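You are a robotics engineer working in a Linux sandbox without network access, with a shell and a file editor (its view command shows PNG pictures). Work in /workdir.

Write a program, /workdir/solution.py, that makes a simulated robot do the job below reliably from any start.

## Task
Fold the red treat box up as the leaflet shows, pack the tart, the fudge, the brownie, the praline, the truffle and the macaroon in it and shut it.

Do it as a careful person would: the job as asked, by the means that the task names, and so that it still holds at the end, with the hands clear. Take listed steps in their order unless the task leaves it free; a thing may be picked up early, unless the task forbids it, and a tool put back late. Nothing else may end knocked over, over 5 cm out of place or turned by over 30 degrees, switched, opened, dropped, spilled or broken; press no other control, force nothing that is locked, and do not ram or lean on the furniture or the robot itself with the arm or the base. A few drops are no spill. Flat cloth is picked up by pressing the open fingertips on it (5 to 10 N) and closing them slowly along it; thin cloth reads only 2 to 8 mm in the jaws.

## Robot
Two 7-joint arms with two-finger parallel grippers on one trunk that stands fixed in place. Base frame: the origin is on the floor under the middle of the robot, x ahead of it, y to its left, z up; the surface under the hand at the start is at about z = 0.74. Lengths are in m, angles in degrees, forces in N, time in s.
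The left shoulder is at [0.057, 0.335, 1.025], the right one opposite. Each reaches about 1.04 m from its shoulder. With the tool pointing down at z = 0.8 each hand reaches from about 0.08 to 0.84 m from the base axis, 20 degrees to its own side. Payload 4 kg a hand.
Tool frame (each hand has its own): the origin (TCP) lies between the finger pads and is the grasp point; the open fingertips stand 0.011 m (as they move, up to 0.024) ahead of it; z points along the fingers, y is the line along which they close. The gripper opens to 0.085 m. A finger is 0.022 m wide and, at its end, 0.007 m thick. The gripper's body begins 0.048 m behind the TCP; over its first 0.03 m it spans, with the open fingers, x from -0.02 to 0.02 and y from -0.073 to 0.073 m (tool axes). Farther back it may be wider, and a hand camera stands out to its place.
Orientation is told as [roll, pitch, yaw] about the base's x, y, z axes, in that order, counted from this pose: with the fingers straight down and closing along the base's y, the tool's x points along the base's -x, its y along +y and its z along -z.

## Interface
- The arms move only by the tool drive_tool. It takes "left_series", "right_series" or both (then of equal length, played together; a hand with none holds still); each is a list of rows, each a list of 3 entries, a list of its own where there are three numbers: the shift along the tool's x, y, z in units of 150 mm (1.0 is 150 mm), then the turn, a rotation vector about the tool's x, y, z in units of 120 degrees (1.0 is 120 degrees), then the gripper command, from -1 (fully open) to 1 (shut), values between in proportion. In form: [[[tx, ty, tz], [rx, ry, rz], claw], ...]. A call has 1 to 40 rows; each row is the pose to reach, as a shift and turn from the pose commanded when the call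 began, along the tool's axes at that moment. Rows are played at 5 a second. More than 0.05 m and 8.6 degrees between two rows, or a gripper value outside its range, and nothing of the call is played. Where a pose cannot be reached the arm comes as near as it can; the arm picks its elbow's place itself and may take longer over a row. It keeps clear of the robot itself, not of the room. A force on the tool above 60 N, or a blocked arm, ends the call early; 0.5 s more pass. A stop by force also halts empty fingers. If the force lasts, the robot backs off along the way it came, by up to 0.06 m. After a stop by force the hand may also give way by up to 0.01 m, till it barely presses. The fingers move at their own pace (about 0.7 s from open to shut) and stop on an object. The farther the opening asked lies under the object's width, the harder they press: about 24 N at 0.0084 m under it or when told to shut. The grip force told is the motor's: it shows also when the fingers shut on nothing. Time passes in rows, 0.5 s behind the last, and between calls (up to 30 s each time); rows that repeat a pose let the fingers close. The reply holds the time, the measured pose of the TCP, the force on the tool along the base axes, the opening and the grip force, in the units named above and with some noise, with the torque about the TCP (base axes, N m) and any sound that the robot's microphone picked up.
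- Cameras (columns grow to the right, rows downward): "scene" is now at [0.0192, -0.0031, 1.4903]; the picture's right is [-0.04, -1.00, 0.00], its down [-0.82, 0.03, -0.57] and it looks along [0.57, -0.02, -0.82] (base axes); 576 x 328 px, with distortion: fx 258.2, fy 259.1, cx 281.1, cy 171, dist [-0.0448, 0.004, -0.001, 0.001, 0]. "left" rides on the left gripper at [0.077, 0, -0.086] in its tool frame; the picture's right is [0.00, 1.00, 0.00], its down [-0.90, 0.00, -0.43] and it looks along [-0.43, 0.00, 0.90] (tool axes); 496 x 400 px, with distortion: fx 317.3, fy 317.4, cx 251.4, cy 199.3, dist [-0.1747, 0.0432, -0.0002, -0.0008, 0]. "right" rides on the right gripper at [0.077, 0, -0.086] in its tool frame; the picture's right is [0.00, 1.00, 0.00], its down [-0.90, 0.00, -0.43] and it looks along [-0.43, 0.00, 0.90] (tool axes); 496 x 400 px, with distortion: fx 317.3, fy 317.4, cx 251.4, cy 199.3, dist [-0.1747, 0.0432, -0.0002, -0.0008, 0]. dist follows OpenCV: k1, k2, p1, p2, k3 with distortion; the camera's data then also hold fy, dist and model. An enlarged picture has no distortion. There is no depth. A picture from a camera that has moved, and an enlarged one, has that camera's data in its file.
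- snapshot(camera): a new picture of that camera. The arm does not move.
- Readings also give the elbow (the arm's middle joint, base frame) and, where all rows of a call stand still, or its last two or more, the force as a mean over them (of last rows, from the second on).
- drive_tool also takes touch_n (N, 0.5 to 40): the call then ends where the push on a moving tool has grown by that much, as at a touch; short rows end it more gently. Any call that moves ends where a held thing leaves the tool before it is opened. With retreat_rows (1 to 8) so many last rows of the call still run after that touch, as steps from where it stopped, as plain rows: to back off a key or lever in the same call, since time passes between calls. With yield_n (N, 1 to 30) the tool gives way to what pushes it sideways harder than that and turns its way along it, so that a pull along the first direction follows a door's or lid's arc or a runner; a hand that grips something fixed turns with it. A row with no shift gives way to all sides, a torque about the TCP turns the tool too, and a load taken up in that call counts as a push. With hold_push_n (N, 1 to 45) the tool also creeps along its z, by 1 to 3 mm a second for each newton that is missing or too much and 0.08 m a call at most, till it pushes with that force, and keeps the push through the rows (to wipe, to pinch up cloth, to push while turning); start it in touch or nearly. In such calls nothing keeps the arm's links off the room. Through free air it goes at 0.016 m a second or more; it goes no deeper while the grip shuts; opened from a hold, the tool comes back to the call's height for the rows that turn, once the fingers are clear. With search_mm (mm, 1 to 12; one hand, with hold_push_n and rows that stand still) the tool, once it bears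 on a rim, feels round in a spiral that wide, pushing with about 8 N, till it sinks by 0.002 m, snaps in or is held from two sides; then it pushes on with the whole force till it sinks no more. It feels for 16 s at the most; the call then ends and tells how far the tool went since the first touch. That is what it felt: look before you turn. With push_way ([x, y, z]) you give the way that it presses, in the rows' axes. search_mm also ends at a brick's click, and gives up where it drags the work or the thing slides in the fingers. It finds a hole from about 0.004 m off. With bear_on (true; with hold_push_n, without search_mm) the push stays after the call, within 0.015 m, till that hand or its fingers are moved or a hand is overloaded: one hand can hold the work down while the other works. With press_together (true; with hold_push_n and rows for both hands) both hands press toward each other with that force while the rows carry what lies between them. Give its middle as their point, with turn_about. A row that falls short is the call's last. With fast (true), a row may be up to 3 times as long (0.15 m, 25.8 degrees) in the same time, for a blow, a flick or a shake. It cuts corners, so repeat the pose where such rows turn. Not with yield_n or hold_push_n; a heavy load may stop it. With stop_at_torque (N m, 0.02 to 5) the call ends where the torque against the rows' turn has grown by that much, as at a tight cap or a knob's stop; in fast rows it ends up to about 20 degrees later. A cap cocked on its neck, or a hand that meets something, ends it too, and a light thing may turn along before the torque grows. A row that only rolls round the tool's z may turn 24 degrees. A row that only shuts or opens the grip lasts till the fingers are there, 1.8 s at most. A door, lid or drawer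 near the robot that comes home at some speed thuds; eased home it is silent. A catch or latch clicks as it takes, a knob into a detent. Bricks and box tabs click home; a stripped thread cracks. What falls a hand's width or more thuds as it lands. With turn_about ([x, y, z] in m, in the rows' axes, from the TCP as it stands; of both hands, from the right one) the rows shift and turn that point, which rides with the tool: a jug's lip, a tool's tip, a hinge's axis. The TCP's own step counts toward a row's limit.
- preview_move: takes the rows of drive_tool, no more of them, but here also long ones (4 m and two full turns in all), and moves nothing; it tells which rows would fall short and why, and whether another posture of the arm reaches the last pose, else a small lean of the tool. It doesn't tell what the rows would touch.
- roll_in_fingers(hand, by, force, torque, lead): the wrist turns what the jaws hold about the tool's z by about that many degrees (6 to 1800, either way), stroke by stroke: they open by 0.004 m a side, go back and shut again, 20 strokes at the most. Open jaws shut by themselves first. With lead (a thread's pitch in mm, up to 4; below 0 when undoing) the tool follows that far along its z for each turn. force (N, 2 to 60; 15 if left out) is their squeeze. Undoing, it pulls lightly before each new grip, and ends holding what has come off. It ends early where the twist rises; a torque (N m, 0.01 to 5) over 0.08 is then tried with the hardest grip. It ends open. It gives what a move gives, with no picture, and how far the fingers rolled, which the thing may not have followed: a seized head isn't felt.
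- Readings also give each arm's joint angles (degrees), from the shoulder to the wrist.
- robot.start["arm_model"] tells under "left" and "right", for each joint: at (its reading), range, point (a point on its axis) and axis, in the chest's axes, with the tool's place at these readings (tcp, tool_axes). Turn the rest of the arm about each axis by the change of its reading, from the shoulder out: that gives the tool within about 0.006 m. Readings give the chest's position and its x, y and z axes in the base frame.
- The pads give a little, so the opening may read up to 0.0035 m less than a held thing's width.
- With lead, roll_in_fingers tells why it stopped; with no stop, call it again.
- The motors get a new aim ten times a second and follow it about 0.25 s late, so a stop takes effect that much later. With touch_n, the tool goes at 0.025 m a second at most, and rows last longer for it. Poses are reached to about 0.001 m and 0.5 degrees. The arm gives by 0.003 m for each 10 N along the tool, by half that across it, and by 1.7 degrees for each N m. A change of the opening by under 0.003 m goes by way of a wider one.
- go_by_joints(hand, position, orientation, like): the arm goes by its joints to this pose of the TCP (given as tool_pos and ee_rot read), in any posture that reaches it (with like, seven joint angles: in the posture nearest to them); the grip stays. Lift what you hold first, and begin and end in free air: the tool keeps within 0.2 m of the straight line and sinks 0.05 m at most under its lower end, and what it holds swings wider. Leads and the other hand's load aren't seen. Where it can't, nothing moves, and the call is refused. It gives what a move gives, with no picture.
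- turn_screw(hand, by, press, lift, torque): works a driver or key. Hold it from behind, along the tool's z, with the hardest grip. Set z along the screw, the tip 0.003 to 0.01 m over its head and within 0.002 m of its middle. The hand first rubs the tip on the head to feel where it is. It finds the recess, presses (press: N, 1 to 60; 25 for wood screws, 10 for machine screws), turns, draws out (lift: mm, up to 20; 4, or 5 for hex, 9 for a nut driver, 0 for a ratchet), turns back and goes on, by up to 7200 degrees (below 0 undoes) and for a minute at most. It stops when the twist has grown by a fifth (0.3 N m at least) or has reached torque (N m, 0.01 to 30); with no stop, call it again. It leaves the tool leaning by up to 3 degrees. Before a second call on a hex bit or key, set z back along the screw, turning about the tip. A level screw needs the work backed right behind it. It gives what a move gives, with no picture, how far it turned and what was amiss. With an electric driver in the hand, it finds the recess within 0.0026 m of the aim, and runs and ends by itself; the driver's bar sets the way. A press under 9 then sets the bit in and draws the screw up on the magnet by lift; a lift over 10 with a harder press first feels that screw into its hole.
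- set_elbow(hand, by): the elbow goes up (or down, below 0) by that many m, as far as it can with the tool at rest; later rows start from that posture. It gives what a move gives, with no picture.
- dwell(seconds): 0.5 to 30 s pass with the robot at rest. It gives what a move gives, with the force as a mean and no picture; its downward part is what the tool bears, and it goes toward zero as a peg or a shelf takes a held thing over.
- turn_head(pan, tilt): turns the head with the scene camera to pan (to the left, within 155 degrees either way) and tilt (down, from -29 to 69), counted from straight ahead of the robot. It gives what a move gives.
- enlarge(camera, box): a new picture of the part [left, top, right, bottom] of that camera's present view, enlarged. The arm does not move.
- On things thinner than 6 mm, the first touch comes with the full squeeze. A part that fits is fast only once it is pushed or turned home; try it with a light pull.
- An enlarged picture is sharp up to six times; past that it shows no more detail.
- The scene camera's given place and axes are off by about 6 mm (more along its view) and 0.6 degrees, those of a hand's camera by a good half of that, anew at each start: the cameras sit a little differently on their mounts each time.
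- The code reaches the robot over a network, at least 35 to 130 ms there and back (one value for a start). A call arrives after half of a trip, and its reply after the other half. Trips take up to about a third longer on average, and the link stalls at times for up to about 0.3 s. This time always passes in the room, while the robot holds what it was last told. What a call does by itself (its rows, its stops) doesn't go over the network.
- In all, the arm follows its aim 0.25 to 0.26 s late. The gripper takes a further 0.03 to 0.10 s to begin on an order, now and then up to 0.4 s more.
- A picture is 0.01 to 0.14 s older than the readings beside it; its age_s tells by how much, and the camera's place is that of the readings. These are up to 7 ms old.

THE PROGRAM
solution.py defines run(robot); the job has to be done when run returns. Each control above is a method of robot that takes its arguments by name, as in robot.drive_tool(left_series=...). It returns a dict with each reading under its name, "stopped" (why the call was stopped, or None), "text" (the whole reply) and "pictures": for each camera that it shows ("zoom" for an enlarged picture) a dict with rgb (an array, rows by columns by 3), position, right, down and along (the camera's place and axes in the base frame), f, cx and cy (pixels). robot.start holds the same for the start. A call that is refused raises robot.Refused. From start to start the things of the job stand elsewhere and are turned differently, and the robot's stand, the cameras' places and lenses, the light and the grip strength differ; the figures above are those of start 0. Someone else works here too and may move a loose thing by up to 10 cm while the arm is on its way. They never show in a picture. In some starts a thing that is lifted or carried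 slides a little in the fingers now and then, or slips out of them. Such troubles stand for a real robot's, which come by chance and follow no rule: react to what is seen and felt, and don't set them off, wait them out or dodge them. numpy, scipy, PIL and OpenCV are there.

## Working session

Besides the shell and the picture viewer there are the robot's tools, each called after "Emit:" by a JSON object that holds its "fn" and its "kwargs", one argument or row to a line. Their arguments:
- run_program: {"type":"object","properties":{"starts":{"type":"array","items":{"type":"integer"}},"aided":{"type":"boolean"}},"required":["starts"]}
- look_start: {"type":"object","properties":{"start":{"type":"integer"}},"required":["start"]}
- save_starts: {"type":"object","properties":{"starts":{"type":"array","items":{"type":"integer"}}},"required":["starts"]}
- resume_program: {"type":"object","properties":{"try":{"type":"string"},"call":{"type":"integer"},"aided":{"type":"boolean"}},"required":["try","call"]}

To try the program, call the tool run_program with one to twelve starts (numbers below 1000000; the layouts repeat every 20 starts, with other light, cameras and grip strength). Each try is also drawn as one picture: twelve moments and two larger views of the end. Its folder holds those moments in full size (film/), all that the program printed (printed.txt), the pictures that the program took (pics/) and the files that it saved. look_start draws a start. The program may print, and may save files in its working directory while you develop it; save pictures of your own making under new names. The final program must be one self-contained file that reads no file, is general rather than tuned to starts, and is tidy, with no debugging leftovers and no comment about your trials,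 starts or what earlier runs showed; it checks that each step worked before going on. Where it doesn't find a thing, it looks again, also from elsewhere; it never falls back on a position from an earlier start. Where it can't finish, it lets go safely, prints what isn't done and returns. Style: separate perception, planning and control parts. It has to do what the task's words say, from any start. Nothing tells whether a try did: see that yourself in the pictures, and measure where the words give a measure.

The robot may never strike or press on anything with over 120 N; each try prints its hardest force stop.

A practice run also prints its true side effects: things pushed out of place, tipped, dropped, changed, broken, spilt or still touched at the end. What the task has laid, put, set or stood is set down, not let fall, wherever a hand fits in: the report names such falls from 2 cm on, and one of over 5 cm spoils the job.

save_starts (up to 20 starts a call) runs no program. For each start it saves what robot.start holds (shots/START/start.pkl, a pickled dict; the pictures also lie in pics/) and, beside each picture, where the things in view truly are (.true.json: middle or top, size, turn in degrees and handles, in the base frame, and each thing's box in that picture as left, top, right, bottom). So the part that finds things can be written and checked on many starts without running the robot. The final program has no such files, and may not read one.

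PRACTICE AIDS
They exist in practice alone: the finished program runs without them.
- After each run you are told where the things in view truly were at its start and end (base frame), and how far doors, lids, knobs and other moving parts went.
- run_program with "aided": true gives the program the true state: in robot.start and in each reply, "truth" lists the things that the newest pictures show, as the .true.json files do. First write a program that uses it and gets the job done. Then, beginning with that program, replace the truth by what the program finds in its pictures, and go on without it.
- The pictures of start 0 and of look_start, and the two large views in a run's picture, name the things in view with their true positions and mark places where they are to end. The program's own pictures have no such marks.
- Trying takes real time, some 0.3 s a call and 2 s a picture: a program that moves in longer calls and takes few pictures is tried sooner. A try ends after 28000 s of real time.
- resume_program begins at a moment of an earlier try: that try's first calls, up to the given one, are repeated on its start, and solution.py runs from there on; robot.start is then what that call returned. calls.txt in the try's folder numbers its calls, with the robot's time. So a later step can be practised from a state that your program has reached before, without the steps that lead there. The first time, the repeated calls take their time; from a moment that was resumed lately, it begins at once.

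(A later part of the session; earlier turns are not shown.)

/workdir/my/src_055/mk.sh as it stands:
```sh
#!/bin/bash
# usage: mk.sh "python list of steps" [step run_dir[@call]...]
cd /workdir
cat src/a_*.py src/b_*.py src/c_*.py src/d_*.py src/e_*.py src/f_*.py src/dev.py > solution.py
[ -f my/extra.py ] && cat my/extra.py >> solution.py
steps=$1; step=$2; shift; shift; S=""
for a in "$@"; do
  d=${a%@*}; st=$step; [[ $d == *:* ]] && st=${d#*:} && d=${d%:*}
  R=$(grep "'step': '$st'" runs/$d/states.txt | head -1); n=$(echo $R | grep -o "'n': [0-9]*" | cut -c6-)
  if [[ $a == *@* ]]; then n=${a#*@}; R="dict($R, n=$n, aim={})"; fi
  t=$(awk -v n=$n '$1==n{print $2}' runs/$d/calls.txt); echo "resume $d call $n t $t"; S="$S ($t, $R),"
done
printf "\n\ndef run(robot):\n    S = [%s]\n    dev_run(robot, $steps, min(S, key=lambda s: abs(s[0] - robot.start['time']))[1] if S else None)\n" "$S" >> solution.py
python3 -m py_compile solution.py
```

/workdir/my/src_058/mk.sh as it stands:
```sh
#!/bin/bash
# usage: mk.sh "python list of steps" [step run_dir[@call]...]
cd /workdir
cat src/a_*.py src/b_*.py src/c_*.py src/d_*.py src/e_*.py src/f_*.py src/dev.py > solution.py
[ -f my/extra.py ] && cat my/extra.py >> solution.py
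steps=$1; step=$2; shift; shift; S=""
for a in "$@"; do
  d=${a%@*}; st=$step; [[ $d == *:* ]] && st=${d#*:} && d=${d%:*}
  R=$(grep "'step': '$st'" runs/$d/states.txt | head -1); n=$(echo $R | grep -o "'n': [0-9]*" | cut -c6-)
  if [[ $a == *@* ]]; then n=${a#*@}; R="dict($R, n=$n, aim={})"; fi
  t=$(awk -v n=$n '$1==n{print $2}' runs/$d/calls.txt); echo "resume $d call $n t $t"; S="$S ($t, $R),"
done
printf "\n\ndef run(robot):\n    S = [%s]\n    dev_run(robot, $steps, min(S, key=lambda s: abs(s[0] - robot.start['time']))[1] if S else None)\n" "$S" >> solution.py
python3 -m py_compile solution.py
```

```bash
cd /workdir; sed -n 341,700p src/f_job.py; cat src/dev.py
```

```text
        hands.ease_off("left")
        if hands.clicks < 2:
            raise Failure("the inner wall's tabs do not click home")
        self.box = self.box.folded({"front wall": 90.0, "wall top": 82.0, "inner wall": 98.0,
                                    "near front ear": 90.0, "far front ear": 90.0})

    def slide_tray(self):
        """Draw the tray along by its pinched front wall, and let go of it."""
        hands = self.hands
        self.move("left", *[hands.aim["left"].opened(0.0)] * 3, slack=0.03)
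        self.let_go("right")
        self.survey()
        shift = slide_forward(self.table, self.frame)
        self.move("left", hands.aim["left"].moved(shift), step=0.02)
        self.box = Box(Frame(self.frame.origin + shift, self.frame.yaw), self.box.angles)
        opened = hands.aim["left"].opened(0.03)
        self.move("left", opened, opened, opened.moved(UP * 0.005), slack=0.03)
        hands.move(left=[self.raised(opened, 0.14)], right=[self.frame.pose([-0.1, -0.34, 0.1])])
        hands.swing("left", self.frame.pose([0, 0.03, 0.14], lean=lean_in_reach("left", self.frame, [0, 0.03, 0.14], (-10, 10))))

    def fold_front(self):
        if self.hands.clicks < 2:
            self.hold("right", (0, -0.056), (0, -20))
            if self.box.angles["front wall"] < 25:
                self.catch_front()
                self.raise_front()
            else:
                self.bear("right")
                self.raise_front_again()
            self.roll_inner_wall()
            self.press_tabs_home()
            self.slide_tray()

    def fold_wings(self):
        self.hold("left", (0, -0.2), (-10, 22), Flap("near wing", -0.24).creasing(self.frame, 145))
        for side in SIDES.values():
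            self.fold_up(side + " wing", -0.24, -0.29, 154, 86)
        self.move("right", self.frame.pose([0.1, -0.35, 0.1]))
        self.fold_up("flap", 0, 0, 143, 77)

    def lift_by_flap(self):
        """Raise the lid by its flap for a while, so that it stays off the table."""
        frame = self.frame
        self.move("right", *self.way_to("right", holding_flap(frame, 0, 0.04, -0.04)), holding_flap(frame, 0, 0.04))
        self.move("right", *[holding_flap(frame, 0, 0)] * 3)
        if not self.move("right", *[holding_flap(frame, rise, 0) for rise in np.linspace(10, 60, 6)]):
            self.hands.call("dwell", seconds=3)
            self.move("right", *[holding_flap(frame, rise, 0) for rise in (50, 40, 30)])
        self.move("right", *[holding_flap(frame, 30, 0.04)] * 3, holding_flap(frame, 30, 0.04, -0.02))
        self.move("right", frame.pose([0, -0.33, 0.18], 135), behind_lid(frame, 0.12))
        self.survey({"back wall": (0, 40), "lid": (-20, 20), "flap": (60, 100)}, "right")

    def raise_back(self):
        """Lift the lid until a finger fits under it, then push it up till the back wall stands."""
        self.let_go("left")
        self.hold("left", (0, 0.02), (0, 15))
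        self.bear("left", (0, -2), most=25.0)
        for _ in range(3):
            if self.lid_rise() < 9:
                self.lift_by_flap()
        if self.lid_rise() < 9:
            raise Failure("the lid does not come off the table")
        self.get_behind_lid(0.12)
        self.move("right", self.frame.pose([0, -0.365, 0.02], 90, (0, -LID_LEAN)), *[under_lid_end(self.frame, rise) for rise in (9, 16)])
        self.push_back_wall()
        self.hands.call("dwell", seconds=5)
        self.move("right", *against_back_wall(self.frame)[-2::-1], behind_lid(self.frame, 0.06))
        self.survey({"back wall": (10, 80), "lid": (-25, 30)}, "right")
        if self.box.angles["back wall"] < 20:
            raise Failure("the back wall does not stay raised")
        self.let_go("left")

    def push_back_wall(self):
        """Push on the wall itself: a push on the lid may bend the lid's fold instead."""
        against = against_back_wall(self.frame)
        self.move("right", *down_behind_lid(self.frame), *against)
        self.hands.settle("right", against[-1], limit=12.0)

    def get_behind_lid(self, height):
        now = self.frame.local(self.hands.aim["right"].tip)[2]
        self.move("right", behind_lid(self.frame, min(now, 0.15)), behind_lid(self.frame, height))

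    def lid_rise(self):
        """How steeply the lid's end is seen from the foot of the back wall."""
        end = self.frame.local(self.box.point("lid", [0, FLAP_FOLD, CARD / 2]))
        return np.degrees(np.arctan2(end[2] - CARD / 2, -HALF_DEPTH - end[1]))

    # ---------------------------------------------------------------- packing

    def note_treats(self, view, middle, reach, sought):
        """Bring the treats up to date from a view; tell whether it shows the sought one."""
        known = {name: piece for name, piece in self.packed().items() if name != sought}
        expected = {name: piece for name, piece in self.treats.items() if name not in known}
        seen = name_blobs(find_blobs(view, self.box, self.table, middle, reach, known.values()), expected, self.fallen, self.box)
        self.treats.update(seen)
        return sought in seen

    def look_from(self, hand, point, height):
        """A hand's view from above a point; the fingers stand open, out of the way."""
        spot = Frame([*point[:2], self.frame.origin[2]], 0)
        self.travel(hand, spot.pose([0, 0, height], lean=lean_in_reach(hand, spot, [0, 0, height]), opening=MAX_OPENING))
        return self.eyes.snap(hand)

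    def search_for(self, name):
        """Look over both halves of the table for a treat, from ever other places."""
        for hand, spot in (("left", REST["left"]), ("left", (0.33, 0.08)), ("left", self.frame.origin), ("left", (0.6, 0.05)),
                           ("left", (0.6, 0.3)), ("right", (0.62, -0.3)), ("right", (0.45, -0.55))):
            from_hand = self.look_from(hand, spot, 0.25)
            if hand == "right":
                self.travel(hand, self.rest_pose(hand))
            self.eyes.snap("scene")
            for middle in (vec(0.54, 0.15, self.frame.origin[2]), vec(0.54, -0.45, self.frame.origin[2])):
                from_head = self.eyes.zoom(middle + [(x, y, 0) for x in (-0.32, 0.32) for y in (-0.33, 0.33)])
                if any(self.note_treats(view, middle, 0.4, name) for view in (from_head, from_hand)):
                    return True
        self.fallen.add(name)
        return False

    def plan_transfer(self, hand, name):
        others = [piece for other, piece in self.treats.items() if piece and other != name]
        return min((Transfer(hand, pitch, name, self.treats[name], self.frame, self.table, others) for pitch in PITCHES),
                   key=lambda transfer: transfer.cost)

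    def is_settled(self, transfer):
        """Whether a treat lies in the box as it should, or where the jaws cannot get round it."""
        piece = self.packed().get(transfer.name)
        if piece and lies_clear(piece, self.frame):
            return norm(transfer.slot.origin - piece.origin) < 0.012 or transfer.gap < 0.001 or len(self.packed()) == len(TREATS)
        return bool(piece) and transfer.gap < -0.002

    def approach(self, transfer):
        """Hover over a treat and look at it from close by; tell whether it is there."""
        hand, name, last = transfer.hand, transfer.name, self.treats[transfer.name].origin
        self.travel(hand, gripping(transfer.grasp, transfer.pitch, MAX_OPENING).at_height(self.frame.origin[2] + OVER_WALLS))
        self.survey()
        if not (self.note_treats(self.eyes.snap(hand), last, 0.17, name)
                or self.note_treats(self.look_from(hand, last + vec(0.03, 0, 0), 0.18), last, 0.2, name)):
            self.treats[name] = None
            return False
        return norm(self.treats[name].origin - last) < 0.03

    def pick(self, transfer):
        """Close the jaws on a treat just until they feel it; tell whether they hold it."""
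        hands, hand, treat = self.hands, transfer.hand, transfer.treat
        around = gripping(transfer.grasp, transfer.pitch, transfer.span + TAKING_PLAY)
        self.move(hand, self.raised(around), around.moved(UP * 0.07))
        hands.touch(hand, around.tip - hands.aim[hand].tip)
        if norm(hands.aim[hand].tip - around.tip) < 0.004:
            for opening in treat.grips(transfer.span):
                self.move(hand, *[around.opened(opening)] * 4)
                if hands.holds(hand, 0.9):
                    break
            if hands.holds(hand) and (hands.width(hand) < transfer.span + 0.005 or not treat.is_upright):
                return True
            self.move(hand, around, around)
        self.move(hand, self.raised(hands.aim[hand]))
        return False

    def set_down(self, transfer, place, highest=0.012):
        """Lower the held treat till it meets something; tell whether that is no higher over the place, or it is gone."""
        hands, hand = self.hands, transfer.hand
        down = gripping(place, transfer.pitch, hands.aim[hand].opening)
        hands.touch(hand, down.tip - UP * 0.004 - hands.aim[hand].tip)
        return hands.aim[hand].tip[2] < down.tip[2] + highest or not hands.holds(hand)

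    def carry_in(self, transfer):
        """Bring the held treat down in the box, unless it slips away; where something is in the way, seek other room."""
        hand, start, taken = transfer.hand, transfer.grasp, []
        for highest in (0.012, 0.012, 0.012, 0.048 - transfer.treat.height):
            if self.move(hand, *transfer.carrying(self.frame, start, self.hands.aim[hand].opening)):
                return
            before = self.frame
            self.survey()
            if norm(self.frame.origin - before.origin) < 0.005:
                if self.set_down(transfer, transfer.slot, highest):
                    return
                taken.append(transfer.slot)
            self.move(hand, self.raised(self.hands.aim[hand]))
            start, (_, transfer.slot) = transfer.slot, transfer.find_slot(self.frame, [*self.packed().values(), *taken])
        raise Failure("there is no room in the box")

    def put(self, transfer):
        """Set the held treat down in the box or, failing that, back where it was."""
        hands, hand, name = self.hands, transfer.hand, transfer.name
        self.treats[name] = None
        try:
            self.carry_in(transfer)
        except Failure:
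            self.travel(hand, self.raised(gripping(transfer.grasp, transfer.pitch, hands.aim[hand].opening)))
            self.set_down(transfer, transfer.grasp)
            raise
        pose = hands.aim[hand]
        self.let_in[name] = Piece(transfer.treat, [*pose.tip[:2], transfer.slot.origin[2]], transfer.slot.yaw)
        if hands.holds(hand):
            self.treats[name] = self.let_in[name]
        else:
            self.fallen.add(name)
        self.move(hand, *[pose.opened(max(transfer.span, hands.width(hand)) + LEAVING_PLAY)] * 3)

    def check_in_box(self, view, name):
        if not self.note_treats(view, self.frame.origin, 0.17, name):
            self.treats[name] = None

    def fetch(self, transfer):
        """One try at bringing a treat to its slot."""
        if self.approach(transfer):
            transfer = self.plan_transfer(transfer.hand, transfer.name)
            if not self.is_settled(transfer) and transfer.gap > WALL_IN_JAWS and self.pick(transfer):
                self.put(transfer)
                self.check_in_box(self.look_from(transfer.hand, self.frame.origin, 0.135), transfer.name)

    def pack_treat(self, name):
        for _ in range(8):
            if not self.treats[name] and not self.search_for(name):
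                if name in self.let_in and self.box.encloses(self.let_in[name].origin):
                    print("The %s left the hand within the box, but is not made out there or anywhere else." % name)
                    self.treats[name] = self.let_in[name]
                return
            transfer = self.plan_transfer("left", name)
            if self.is_settled(transfer):
                return
            other = self.plan_transfer("right", name) if transfer.cost > 30 else transfer
            if other.cost < transfer.cost - 20:
                self.travel("left", self.rest_pose("left"))
                self.fetch(other)
                self.travel("right", self.rest_pose("right"))
            else:
                self.fetch(transfer)

    def pack(self):
        for name in TREATS:
            self.pack_treat(name)
        self.survey()
        view = self.look_from("left", self.frame.origin, 0.135)
        for name in self.packed():
            self.check_in_box(view, name)
        for name in TREATS:
            if name not in self.packed():
                self.pack_treat(name)
        if len(self.packed()) < len(TREATS):
            raise Failure("not in the box: " + ", ".join(name for name in TREATS if name not in self.packed()))
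        self.move("left", self.hands.aim["left"].opened(0.0))

    # ---------------------------------------------------------------- shutting

    def swing_lid_over(self):
        """Swing the lid till its wings are in. The finger must not rub up a straight lid: that tips the box."""
        frame = self.frame
        self.get_behind_lid(0.06)
        if self.box.angles["lid"] < 13:
            up = [under_lid_end(frame, rise) for rise in (22, 30, 38, 48, 58)]
            up += [on_lid(frame, *stage) for stage in ((65, 0.158), (75, 0.158), (85, 0.158), (95, 0.14), (105, 0.11), (115, 0.085))]
            radii = (0.075, 0.07, 0.06, 0.055, 0.05, 0.05)
        else:
            self.push_back_wall()
            up = [on_lid(frame, *stage) for stage in ((88, 0.005), (102, 0.025), (112, 0.025))]
            radii = (0.025, 0.025, 0.025, 0.03, 0.05, 0.05)
        self.move("right", *up)
        if self.move("right", *[on_lid(frame, *stage) for stage in zip((124, 133, 142, 150, 158, 158), radii)], touch_n=16.0):
            raise Failure("the lid's wings catch on the sides")

    def bring_lid_in(self):
        """The right hand turns the lid; the left one keeps the box from sliding and tucks the flap in."""
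        frame = self.frame

        def left(y, z, lean):
            return frame.pose([0, y, z], lean=(0, lean))

        self.travel("left", left(0.125, 0.075, 30))
        self.move("left", left(0.114, 0.04, 30), left(0.1055, 0.04, 30))
        self.swing_lid_over()
        self.move("left", left(0.128, 0.045, 25), left(0.1235, 0.066, 25), *[left(y, 0.066, 25) for y in (0.1035, 0.0935, 0.0855, 0.0855)])
        self.move("right", *[on_lid(frame, swing, 0.05) for swing in (164, 164, 168, 168, 172, 172)], slack=0.025)
        self.move("left", left(0.0985, 0.068, 25), left(0.16, 0.08, 25))
        self.move("right", *[on_lid(frame, swing, 0.05) for swing in (176, 179, 182, 182)], slack=0.025)

    def shut_lid(self):
        """Bring the lid home and keep it pressed until its folds have set."""
        self.survey({"back wall": (10, 95), "lid": (-25, 95)} if self.box.angles["lid"] < 70 else None)
        if self.box.angles["lid"] < 70:
            self.bring_lid_in()
        else:
            self.move("right", *self.way_to("right", on_lid(self.frame, 168, 0.12), 0.13), slack=0.025)
        self.move("right", *[self.hands.aim["right"]] * 10, push=-UP * 10, bear_on=True)
        self.hands.call("dwell", seconds=8)
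        self.let_go("right")
        self.withdraw()
        self.box = self.box.folded({name: 90.0 for name in with_offspring(["back wall"]) + ["near back ear", "far back ear"]})
        self.hands.call("dwell", seconds=3)
        self.survey()
        self.box = self.box.folded({"back wall": 90.0, "lid": 91.0, "flap": 90.0})
        beyond = red_beyond(self.eyes.zoom_on(self.box), self.box)
        log('NOTE red beyond', beyond * 1e6)
        if beyond > SHUT_WITHIN:
            raise Failure("the lid does not stay shut")


LID_FOLDS = {"back wall": (0, 95), "lid": (-25, 95), "flap": (50, 110)}
STEPS = [  # what is to be done, how, and the folds (by their names' endings) that a failed try may leave at any angle
    ("find the flat box", Job.find_blank, {}),
    ("draw it into reach", Job.slide_blank, {}),
    ("fold up the sides", Job.fold_sides, {"side": (0, 110), "ear": (-40, 15)}),
    ("turn the ears in", Job.fold_ears, {"side": (70, 100), "ear": (-40, 130)}),
    ("fold the front wall up and over the ears", Job.fold_front, {"front wall": (0, 95)}),
    ("fold up the lid's wings and flap", Job.fold_wings, {"wing": (0, 110), "flap": (0, 110)}),
    ("raise the back wall", Job.raise_back, LID_FOLDS),
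    ("pack the treats", Job.pack, {}),
    ("shut the lid", Job.shut_lid, LID_FOLDS)]


def run(robot):
    job = Job(robot)
    for number, (_, step, folds) in enumerate(STEPS):
        try:
            job.attempt(step, folds)
        except Failure as failure:
            print("Stopped: %s. Not done: %s." % (failure, "; ".join(text for text, _, _ in STEPS[number:])))
            return
    print("The box is folded, packed and shut.")
# ---------------- dev only
import pickle, traceback, time as _time
_log = open('log.txt', 'w')
def log(*a):
    _log.write(' '.join(str(np.round(x,4).tolist() if isinstance(x,np.ndarray) else x) for x in a) + '\n'); _log.flush()
SH={'right side':'near side','left side':'far side','right front ear':'near front ear','left front ear':'far front ear','right back ear':'near back ear','left back ear':'far back ear','right lid wing':'near wing','left lid wing':'far wing','lid flap':'flap'}
def ab(n): return n if ' ' not in n else ''.join(w[0] for w in n.split()) + ('g' if 'wing' in n else '')
def T_of(r): return {SH.get(n,n):t for t in r.get('truth',[]) or [] for n in [t['name'].replace('red treat box ','').replace('red treat ','')]}
def fmt(v,k=1): return ','.join(f'{x*k:.0f}' for x in v)
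class Proxy:
    def __init__(s, robot, n=0): s.r, s.n, s.start, s.Refused, s.truth = robot, n, robot.start, robot.Refused, T_of(robot.start); s.fresh = dict(s.truth)
    def __getattr__(s, name):
        def f(**k):
            r = getattr(s.r, name)(**k); s.n += 1
            if name in ('snapshot', 'enlarge'): s.fresh.update(T_of(r))
            else: s.fresh = T_of(r)
            s.truth.update(T_of(r))
            return r
        return f
def install(J, P):
    H = J.hands; count = [0]
    def state(tag):
        f = J.frame; T = P.fresh
        hs = ' '.join(f"{h[0].upper()}({fmt(f.local(H.aim[h].tip),1000)})F({fmt(H.force(h)@f.axes)})" + (f"w{H.width(h)*1000:.1f}g{H.reply[h+'_grip_force']:.0f}" if H.width(h) > .002 else '') for h in SHOULDER)
        an = ' '.join(f"{ab(k)}={t['now']:.0f}" for k, t in sorted(T.items()) if 'now' in t and abs(t['now']) > 1)
        b = f"box({fmt(f.local(T['box']['centre'])[:2],1000)},{wrap(T['box']['yaw']-180-f.yaw):.0f})" if 'box' in T else ''
        extra = [l for l in H.reply['text'].split('\n') if l and not l.startswith(('time', 'left', 'right', 'chest', 'head'))]
        log(f"  {tag} #{P.n} t{H.reply['time']:.0f} {hs} | {an} {b}", *extra)
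    def wrapm(name):
        old = getattr(H, name)
        def f(*a, **k):
            import inspect
            tag = next((x.function for x in inspect.stack(0)[1:] if x.function not in ('move', 'f', 'w', 'fork', 'ease_off', '<listcomp>', '<dictcomp>')), '?')
            try: return old(*a, **k)
            finally: state(tag)
        setattr(H, name, f)
    for n in ('move', 'call', 'swing'): wrapm(n)
    old = J.eyes.survey; snaps = []
    for n in ('snap', 'zoom'):
        def mk(o):
            def w(*a, **k):
                v = o(*a, **k); snaps.append(v); return v
            return w
        setattr(J.eyes, n, mk(getattr(J.eyes, n)))
    def survey(box, search, hands=()):
        snaps.clear(); t = _time.process_time(); new = None
        try:
            new = old(box, search, hands); return new
        finally:
            count[0] += 1; T = P.fresh
            pk = lambda b: (b.frame.origin, b.frame.yaw, b.angles)
            pickle.dump(dict(views=[(v.camera, v.picture, v.arms, J.eyes.errors[v.camera]) for v in snaps], box=pk(box), new=new and pk(new), search=search, truth=T, wide=(J.eyes.wide.picture, J.eyes.errors['scene'])), open(f'sv{count[0]:02d}.pkl', 'wb'))
            if new:
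                f = new.frame
                an = ' '.join(f"{ab(k)}={a:.0f}" + (f"/{T[k]['now']:.0f}" if k in T and abs(T[k]['now'] - a) > 2 else '' if k in T else '?') for k, a in sorted(new.angles.items()) if abs(a) > 1 or k in search or abs(T.get(k, {}).get('now', 0)) > 2)
                b = f"err({fmt(f.local(T['box']['centre'])[:2],1000)},{wrap(T['box']['yaw']-180-f.yaw):.1f})" if 'box' in T else ''
                m = agreement(snaps, new, list(PANELS))
                log(f"SV{count[0]} #{P.n} moved({fmt(box.frame.local(f.origin)[:2],1000)},{f.yaw-box.frame.yaw:.1f}) {b} {an} ag {m.mean():.2f}/{len(m)} pics {len(snaps)} cpu {_time.process_time()-t:.1f}")
    J.eyes.survey = survey
    note = J.note_treats
    def note_treats(view, middle, reach, sought):
        before = dict(J.treats); t = _time.process_time(); ok = note(view, middle, reach, sought); T = P.fresh; count[0] += 1
        pk = lambda f: f and (f.origin, f.yaw)
        pickle.dump(dict(view=(view.camera, view.picture, view.arms, J.eyes.errors[view.camera]), box=(J.frame.origin, J.frame.yaw, J.box.angles), middle=middle, reach=reach, sought=sought, fallen=set(J.fallen), before={n: pk(p) for n, p in before.items()}, truth=dict(P.truth), top=J.table.top), open(f'tr{count[0]:02d}.pkl', 'wb'))
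        def one(n, p):
            if n not in P.truth: return n[:4] + '?'
            e = J.frame.local(p.origin) - J.frame.local(P.truth[n]['centre'])
            return f"{n[:4]}{'' if p.treat.is_upright else '^' if p.treat.height == TREATS[n].height else '|'}({fmt(e[:2],1000)}" + ('' if TREATS[n].is_round else f",{wrap(p.yaw - P.truth[n]['yaw'], 90):.0f}") + ')'
        log(f"TR{count[0]} #{P.n} {view.camera} {sought}={ok} err", ' '.join(one(n, p) for n, p in J.treats.items() if p is not before[n]), f"true({fmt(J.frame.local(P.truth[sought]['centre']),1000) if sought in P.truth else ''}) tilt {P.truth.get(sought, {}).get('tilt', 0)} cpu {_time.process_time()-t:.1f}")
        return ok
    J.note_treats = note_treats
    pick = J.pick
    def pick_(tr):
        log(f"NOTE pick {tr.name} {tr.hand} cost {tr.cost:.0f} span {tr.span*1000:.0f} pitch {tr.pitch} yaw {tr.grasp.yaw:.0f} gap {tr.gap*1000:.0f} at ({fmt(tr.grasp.origin[:2],1000)}) slot ({fmt(J.frame.local(tr.slot.origin)[:2],1000)},{tr.slot.yaw-J.frame.yaw:.0f})"); return pick(tr)
    J.pick = pick_
    J.state = state
def dev_run(robot, steps, resume=None):
    P = Proxy(robot, resume['n'] if resume else 0); J = Job(P); install(J, P); H = J.hands
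    where = lambda e: ' '.join([repr(e)[:120], ' <- '.join(f'{f.name}:{f.lineno}' for f in traceback.extract_tb(e.__traceback__)[::-1] if f.name not in ('f', 'move', 'w', 'logged', 'dev_run')), 'J', fmt(H.reply['left_joint angles']), fmt(H.reply['right_joint angles'])])
    if resume:
        J.eyes.errors = {c: np.array(e) for c, e in resume['errors'].items()}
        J.box = Box(Frame(*resume['frame']), resume['angles']); J.eyes.snap('scene')
        H.clicks = 2 * (J.box.angles['inner wall'] > 80)
        for h, (ax, op) in resume.get('aim', {}).items(): H.aim[h] = Pose(H.measured(h, op).tip, np.array(ax), op)
        for n, p in resume.get('treats', {}).items(): J.treats[n] = p and Piece(TREATS[n], *p)
        J.table = Table(J.eyes.wide, J.box)
        if 'table' in resume:
            import zlib, base64
            J.table.top, J.table.free = pickle.loads(zlib.decompress(base64.b64decode(resume['table'])))
    try:
        for s in steps + ['END']:
            r = H.reply
            log('STEP', s if isinstance(s, str) else s.__name__, '#%d' % P.n, 't%.0f' % r['time'], 'at', fmt(J.frame.origin, 1000), '%.1f' % J.frame.yaw, 'J', fmt(r['left_joint angles']), fmt(r['right_joint angles']))
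            open('states.txt', 'a').write(repr(dict(step=s if isinstance(s, str) else s.__name__, n=P.n, errors={c: e.tolist() for c, e in J.eyes.errors.items()}, frame=(J.frame.origin.tolist(), J.frame.yaw), angles={k: float(a) for k, a in J.box.angles.items()}, aim={h: (H.aim[h].axes.tolist(), float(H.aim[h].opening)) for h in SHOULDER}, treats={n: p and (p.origin.tolist(), p.yaw) for n, p in J.treats.items()}, **(dict(table=__import__('base64').b64encode(__import__('zlib').compress(pickle.dumps((J.table.top, J.table.free))))) if J.table else {}))) + '\n')
            if s == 'END': continue
            if not isinstance(s, str): s(J); continue
            def logged(job):
                try: getattr(Job, s)(job)
                except Failure as e:
                    log('FAIL try', where(e)); raise
            J.attempt(logged, next(f for _, m, f in STEPS if m.__name__ == s))
        log('DONE t%.0f' % H.reply['time'], 'at', fmt(J.frame.origin, 1000), '%.1f' % J.frame.yaw)
    except Exception as e:
        log('FAIL end', where(e))
```

```bash
cd /workdir; sed -n 45,155p src/c_perception.py; source my/all.sh; src/mk.sh "$ALL"; python3 my/chk.py /workdir/solution.py | grep -v "no attr Piece"
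```

```text
        """Which points lie in the picture and are not hidden by an arm."""
        pixels = self.project(points)
        shown = np.all((pixels > margin) & (pixels < self.size - 1 - margin), axis=-1)
        rays = points - self.eye
        depth = np.linalg.norm(rays, axis=-1)
        for *middle, radius in self.arms:
            to_ball = np.array(middle) - self.eye
            if norm(to_ball) > radius * 1.1:
                along = rays @ to_ball / depth
                shown &= (to_ball @ to_ball - along ** 2 > radius ** 2) | (along < 0) | (along > depth + radius)
        return shown


class Edges:
    """The points on the rims of some panels at which a view should show red beside another colour."""

    def __init__(self, view, box, names):
        self.view = view
        owner = np.concatenate([[name] * len(PANELS[name].rim) for name in names])
        flat = np.vstack([PANELS[name].rim for name in names])
        points = np.vstack([box.point(name, PANELS[name].rim) for name in names])
        ways = np.vstack([PANELS[name].rim_way @ box.places[name][0].T for name in names])
        rays = points - view.eye
        across = np.cross(rays, ways)
        slant = np.linalg.norm(across, axis=1) / np.linalg.norm(rays, axis=1)
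        across *= (PROBE / view.focal[0] / np.maximum(slant, 1e-6))[:, None]
        (met_a, red_a), (met_b, red_b) = (box.cast(view.eye, rays + side * across) for side in (-0.05, 0.05))
        across *= np.where(red_a, 1, -1)[:, None]
        keep = (red_a != red_b) & ((met_a == owner) | (met_b == owner)) & (slant > 0.3) & view.shows(points)
        keep[keep] = box.cast(view.eye, (rays - 2.2 * across)[keep])[1] & ~box.cast(view.eye, (rays + 1.3 * across)[keep])[1]
        self.owner, self.flat, self.pixels = owner[keep], flat[keep], view.project(points[keep])
        run = view.project(points[keep] + ways[keep] * 0.001) - self.pixels
        normal = run[:, ::-1] * vec(1, -1) / np.linalg.norm(run, axis=1)[:, None]
        outward = view.project(points[keep] + across[keep]) - self.pixels
        self.normal = normal * np.sign(np.sum(normal * outward, axis=1))[:, None]
        self.pixel_size = np.linalg.norm(rays[keep], axis=1) / view.focal[0]

    def __len__(self):
        return len(self.pixels)

    def _profile(self, image, offsets):
        return sample(image, self.pixels[:, None] + self.normal[:, None] * offsets[:, None])

    def _contrast(self, offsets):
        inside, outside = (self._profile(self.view.redness, offsets + side) for side in (-PROBE, PROBE))
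        return np.clip((inside - 0.22) / 0.1, 0, 1) * np.clip((inside - outside - 0.04) / 0.14, 0, 1)

    def agreement(self, play=0.0):
        """For each point, from 0 to 1, how well the picture shows such an edge there, or at least within play (pixels)."""
        if not len(self):
            return np.zeros(0)
        contrast = self._contrast(vec(0, -play, play))
        return np.maximum(contrast[:, 0], 0.7 * contrast.max(axis=1))

    def find(self, reach):
        """Keep the points that have an edge within reach (m), and note how far off it lies."""
        if not len(self):
            return self
        span = np.maximum(reach / self.pixel_size, 2.0)
        offsets = np.arange(-np.ceil(span.max()) - 1, np.ceil(span.max()) + 1.1, 0.5)
        drop = self._profile(self.view.red_light, offsets - 0.75) - self._profile(self.view.red_light, offsets + 0.75)
        before, here, after = drop[:, :-2], drop[:, 1:-1], drop[:, 2:]
        offsets = offsets[1:-1]
        peak = (here >= before) & (here > after) & (here > 6) & (self._contrast(offsets) > 0.5)
        places = offsets + 0.25 * (after - before) / np.maximum(2 * here - before - after, 1e-6)
        places = np.where(peak & (np.abs(offsets) <= span[:, None]), places, np.inf)
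        nearest = places[np.arange(len(self)), np.abs(places).argmin(axis=1)]
        keep = np.isfinite(nearest)
        self.pixels = self.pixels[keep] + self.normal[keep] * nearest[keep, None]
        self.owner, self.flat, self.normal = self.owner[keep], self.flat[keep], self.normal[keep]
        self.pixel_size = self.pixel_size[keep]
        self.groups = {name: self.owner == name for name in np.unique(self.owner)}
        return self

    def misses(self, box):
        """How many pixels each found edge lies off the model."""
        points = np.zeros((len(self), 3))
        for name, chosen in self.groups.items():
            points[chosen] = box.point(name, self.flat[chosen])
        return np.sum((self.pixels - self.view.project(points)) * self.normal, axis=1)


def fit_box(views, box, names, folds=(), errors=None, reaches=(0.008, 0.004, 0.002)):
    """Move the model until the rims of the named panels lie on the edges in the pictures.

    The given folds may turn. With errors (by camera) the cameras' mounts are corrected in it as well.
    """
    cameras = sorted({view.camera for view in views}) if errors is not None else []
    start, values = box, np.zeros(3 + len(folds) + 6 * len(cameras))
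    spread = np.concatenate([[0.01, 0.01, 4.0], [4.0] * len(folds)] + [np.repeat(CAMERA_SPREAD[c], 3) for c in cameras])

    def model(v):
        v = v * spread
        for camera, error in zip(cameras, v[3 + len(folds):].reshape(-1, 6)):
            errors[camera] = error
        for view in views if cameras else []:
            view.mount(errors[view.camera])
        frame = Frame(start.frame.origin + vec(v[0], v[1], 0), start.frame.yaw + v[2])
        return Box(frame, {**start.angles, **{name: start.angles[name] + d for name, d in zip(folds, v[3:])}})

    def residuals(v):
        trial = model(v)
        misses = np.concatenate([edges.misses(trial) for edges in found]) / softness
        return np.append(np.sign(misses) * np.sqrt(np.log1p(misses ** 2)) * softness * 0.6, v)

    for reach in reaches:
        box, softness = model(values), reach / 0.002
        found = [edges for edges in (Edges(view, box, names).find(reach) for view in views) if len(edges)]
        if found:
            values = least_squares(residuals, values, method="lm", diff_step=None, max_nfev=12 * len(values)).x
    return model(values)
```

Emit:
{"fn": "run_program", "kwargs": {
  "starts": [40,41,42,43,44,45,46,47,48,49,50,51],
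  "aided": true
}}

```text
start 40: the program ran to its end; ended at 563 s after 343 calls; force stops 0; side effects: none; picture: runs/059_start40/film.png
truly, at the start (base frame, m): red treat box middle [0.538, -0.167, 0.741], turned 148.0 degrees; tart middle [0.471, 0.068, 0.749], turned 100.0 degrees; red treat box inside top [0.537, -0.169, 0.743], turned 148.0 degrees; fudge middle [0.695, 0.139, 0.749], turned 10.0 degrees; brownie middle [0.454, 0.295, 0.749], turned 28.0 degrees; praline middle [0.533, 0.162, 0.748], turned 84.0 degrees; truffle middle [0.615, 0.271, 0.753], turned 146.0 degrees; macaroon middle [0.462, 0.178, 0.752], turned 62.0 degrees; red treat box right side middle [0.436, -0.105, 0.741], turned to 0.0 degrees (shut 90.0, open 0.0); red treat box right front ear middle [0.501, 0.0, 0.741], turned to -0.0 degrees (shut 90.0, open 0.0); red treat box right back ear middle [0.373, -0.209, 0.741], turned to 0.0 degrees (shut 90.0, open 0.0); red treat box front wall middle [0.603, -0.061, 0.741], turned to -0.0 degrees (shut 90.0, open 0.0); red treat box wall top middle [0.619, -0.035, 0.741], turned to -0.0 degrees (shut 90.0, open 0.0); red treat box back wall middle [0.473, -0.273, 0.741], turned to -0.0 degrees (shut 90.0, open 0.0); red treat box inner wall middle [0.635, -0.009, 0.741], turned to -0.0 degrees (shut 90.0, open 0.0); red treat box left side middle [0.64, -0.229, 0.741], turned to -0.0 degrees (shut 90.0, open 0.0)
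truly, at the end (base frame, m): red treat box middle [0.526, -0.099, 0.741], turned 180.0 degrees; tart middle [0.477, -0.073, 0.752], turned 102.0 degrees; red treat box inside top [0.526, -0.1, 0.743], turned 180.0 degrees; fudge middle [0.474, -0.134, 0.752], turned 0.0 degrees; brownie middle [0.529, -0.074, 0.752], turned -1.0 degrees; praline middle [0.581, -0.076, 0.751], turned 83.0 degrees; truffle middle [0.582, -0.134, 0.756], turned 146.0 degrees; macaroon middle [0.523, -0.133, 0.755], turned 62.0 degrees; red treat box wall top middle [0.526, -0.005, 0.797], turned to 78.6 degrees (shut 90.0, open 0.0); red treat box right front ear middle [0.464, -0.005, 0.769], turned to 89.6 degrees (shut 90.0, open 0.0); red treat box front wall middle [0.526, -0.002, 0.769], turned to 89.6 degrees (shut 90.0, open 0.0); red treat box lid flap middle [0.526, -0.013, 0.778], turned to 88.7 degrees (shut 90.0, open 0.0); red treat box inner wall middle [0.526, -0.009, 0.771], turned to 100.5 degrees (shut 90.0, open 0.0); red treat box left front ear middle [0.589, -0.006, 0.769], turned to 89.6 degrees (shut 90.0, open 0.0)
truly, parts that move: red treat box right side turns from 90 (shut) to 0 (open) degrees: 0 at the start, 0 to 158.5 on the way, 89.5 at the end; red treat box right front ear turns from 90 (shut) to 0 (open) degrees: -0 at the start, -69.2 to 160.9 on the way, 89.6 at the end; red treat box right back ear turns from 90 (shut) to 0 (open) degrees: 0 at the start, -69.1 to 161.7 on the way, 89.5 at the end; red treat box front wall turns from 90 (shut) to 0 (open) degrees: -0 at the start, -0.1 to 90.5 on the way, 89.6 at the end; red treat box wall top turns from 90 (shut) to 0 (open) degrees: -0 at the start, -0.5 to 80.5 on the way, 78.6 at the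 end; red treat box back wall turns from 90 (shut) to 0 (open) degrees: -0 at the start, -0.1 to 90.5 on the way, 87.6 at the end; red treat box inner wall turns from 90 (shut) to 0 (open) degrees: -0 at the start, -0 to 129.9 on the way, 100.5 at the end; red treat box left side turns from 90 (shut) to 0 (open) degrees: -0 at the start, -0 to 158.9 on the way, 89.5 at the end

start 41: the program ran to its end; ended at 604 s after 355 calls; force stops 0; side effects: none; picture: runs/059_start41/film.png
truly, at the start (base frame, m): red treat box middle [0.593, -0.315, 0.741], turned 134.0 degrees; tart middle [0.579, -0.024, 0.749], turned -151.0 degrees; red treat box inside top [0.592, -0.316, 0.743], turned 134.0 degrees; fudge middle [0.484, -0.03, 0.749], turned -93.0 degrees; brownie middle [0.601, 0.083, 0.749], turned -140.0 degrees; praline middle [0.525, 0.28, 0.748], turned 69.0 degrees; truffle middle [0.72, 0.012, 0.753], turned 141.0 degrees; macaroon middle [0.687, 0.158, 0.752], turned -67.0 degrees; red treat box right side middle [0.51, -0.229, 0.741], turned to 0.0 degrees (shut 90.0, open 0.0); red treat box right back ear middle [0.422, -0.314, 0.741], turned to 0.0 degrees (shut 90.0, open 0.0); red treat box back wall middle [0.504, -0.401, 0.741], turned to -0.0 degrees (shut 90.0, open 0.0); red treat box right front ear middle [0.599, -0.144, 0.741], turned to 0.0 degrees (shut 90.0, open 0.0); red treat box right lid wing middle [0.34, -0.408, 0.741], turned to 0.0 degrees (shut 90.0, open 0.0); red treat box lid middle [0.418, -0.484, 0.741], turned to -0.0 degrees (shut 90.0, open 0.0); red treat box front wall middle [0.683, -0.228, 0.741], turned to -0.0 degrees (shut 90.0, open 0.0); red treat box left side middle [0.676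, -0.4, 0.741], turned to -0.0 degrees (shut 90.0, open 0.0)
truly, at the end (base frame, m): red treat box middle [0.575, -0.196, 0.741], turned 179.0 degrees; tart middle [0.525, -0.173, 0.752], turned -152.0 degrees; red treat box inside top [0.575, -0.197, 0.743], turned 179.0 degrees; fudge middle [0.519, -0.231, 0.752], turned 180.0 degrees; brownie middle [0.574, -0.169, 0.752], turned 180.0 degrees; praline middle [0.629, -0.172, 0.751], turned 68.0 degrees; truffle middle [0.628, -0.233, 0.756], turned 141.0 degrees; macaroon middle [0.575, -0.232, 0.755], turned -68.0 degrees; red treat box right back ear middle [0.511, -0.288, 0.769], turned to 89.5 degrees (shut 90.0, open 0.0); red treat box back wall middle [0.573, -0.293, 0.769], turned to 87.6 degrees (shut 90.0, open 0.0)
truly, parts that move: red treat box right side turns from 90 (shut) to 0 (open) degrees: 0 at the start, 0 to 158.5 on the way, 89.9 at the end; red treat box right back ear turns from 90 (shut) to 0 (open) degrees: 0 at the start, -69.3 to 161.9 on the way, 89.5 at the end; red treat box back wall turns from 90 (shut) to 0 (open) degrees: -0 at the start, -0.1 to 90.5 on the way, 87.6 at the end; red treat box right front ear turns from 90 (shut) to 0 (open) degrees: 0 at the start, -69.4 to 159.7 on the way, 89.6 at the end; red treat box right lid wing turns from 90 (shut) to 0 (open) degrees: 0 at the start, 0 to 153.4 on the way, 90 at the end; red treat box lid turns from 90 (shut) to 0 (open) degrees: -0 at the start, -0.6 to 91.6 on the way, 91.1 at the end; red treat box front wall turns from 90 (shut) to 0 (open) degrees: -0 at the start, -0.1 to 90.6 on the way, 89.6 at the end; red treat box left side turns from 90 (shut) to 0 (open) degrees: -0 at the start, -0 to 159.7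 on the way, 89.9 at the end

start 42: the program ran to its end; ended at 568 s after 340 calls; force stops 0; side effects: none; picture: runs/059_start42/film.png
truly, at the start (base frame, m): red treat box middle [0.437, -0.171, 0.741], turned 160.0 degrees; tart middle [0.612, 0.185, 0.749], turned -154.0 degrees; red treat box inside top [0.437, -0.173, 0.743], turned 160.0 degrees; fudge middle [0.543, 0.307, 0.749], turned 85.0 degrees; brownie middle [0.453, 0.15, 0.749], turned -12.0 degrees; praline middle [0.466, 0.233, 0.748], turned 57.0 degrees; truffle middle [0.519, 0.098, 0.753], turned -57.0 degrees; macaroon middle [0.653, 0.094, 0.752], turned 38.0 degrees; red treat box front wall middle [0.48, -0.054, 0.741], turned to -0.0 degrees (shut 90.0, open 0.0); red treat box right side middle [0.325, -0.131, 0.741], turned to 0.0 degrees (shut 90.0, open 0.0); red treat box wall top middle [0.49, -0.025, 0.741], turned to -0.0 degrees (shut 90.0, open 0.0); red treat box left side middle [0.55, -0.212, 0.741], turned to 0.0 degrees (shut 90.0, open 0.0); red treat box right front ear middle [0.367, -0.016, 0.741], turned to -0.0 degrees (shut 90.0, open 0.0); red treat box back wall middle [0.395, -0.288, 0.741], turned to -0.0 degrees (shut 90.0, open 0.0); red treat box inner wall middle [0.5, 0.003, 0.741], turned to -0.0 degrees (shut 90.0, open 0.0); red treat box left front ear middle [0.591, -0.096, 0.741], turned to -0.0 degrees (shut 90.0, open 0.0)
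truly, at the end (base frame, m): red treat box middle [0.444, -0.136, 0.741], turned 177.0 degrees; tart middle [0.393, -0.11, 0.752], turned -157.0 degrees; red treat box inside top [0.444, -0.138, 0.743], turned 177.0 degrees; fudge middle [0.396, -0.171, 0.752], turned -4.0 degrees; brownie middle [0.448, -0.112, 0.752], turned -3.0 degrees; praline middle [0.499, -0.117, 0.751], turned 53.0 degrees; truffle middle [0.5, -0.177, 0.756], turned -57.0 degrees; macaroon middle [0.441, -0.172, 0.755], turned 35.0 degrees; red treat box wall top middle [0.449, -0.043, 0.797], turned to 78.1 degrees (shut 90.0, open 0.0); red treat box right back ear middle [0.377, -0.226, 0.769], turned to 89.5 degrees (shut 90.0, open 0.0); red treat box back wall middle [0.439, -0.234, 0.769], turned to 87.6 degrees (shut 90.0, open 0.0); red treat box right front ear middle [0.387, -0.04, 0.769], turned to 89.6 degrees (shut 90.0, open 0.0); red treat box front wall middle [0.449, -0.04, 0.769], turned to 89.6 degrees (shut 90.0, open 0.0); red treat box lid flap middle [0.449, -0.051, 0.777], turned to 88.4 degrees (shut 90.0, open 0.0); red treat box inner wall middle [0.449, -0.047, 0.771], turned to 101.0 degrees (shut 90.0, open 0.0); red treat box left back ear middle [0.501, -0.233, 0.769], turned to 89.5 degrees (shut 90.0, open 0.0)
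truly, parts that move: red treat box front wall turns from 90 (shut) to 0 (open) degrees: -0 at the start, -0 to 90.6 on the way, 89.6 at the end; red treat box right side turns from 90 (shut) to 0 (open) degrees: 0 at the start, 0 to 159 on the way, 89.5 at the end; red treat box wall top turns from 90 (shut) to 0 (open) degrees: -0 at the start, -0.4 to 80.4 on the way, 78.1 at the end; red treat box left side turns from 90 (shut) to 0 (open) degrees: 0 at the start, 0 to 158.7 on the way, 89.5 at the end; red treat box right front ear turns from 90 (shut) to 0 (open) degrees: -0 at the start, -71.1 to 159.8 on the way, 89.6 at the end; red treat box back wall turns from 90 (shut) to 0 (open) degrees: -0 at the start, -0.1 to 90.5 on the way, 87.6 at the end; red treat box inner wall turns from 90 (shut) to 0 (open) degrees: -0 at the start, -0 to 125.3 on the way, 101 at the end; red treat box left front ear turns from 90 (shut) to 0 (open) degrees: -0 at the start, -69.9 to 159 on the way, 89.6 at the end

start 43: the program ran to its end; ended at 576 s after 337 calls; force stops 0; side effects: none; picture: runs/059_start43/film.png
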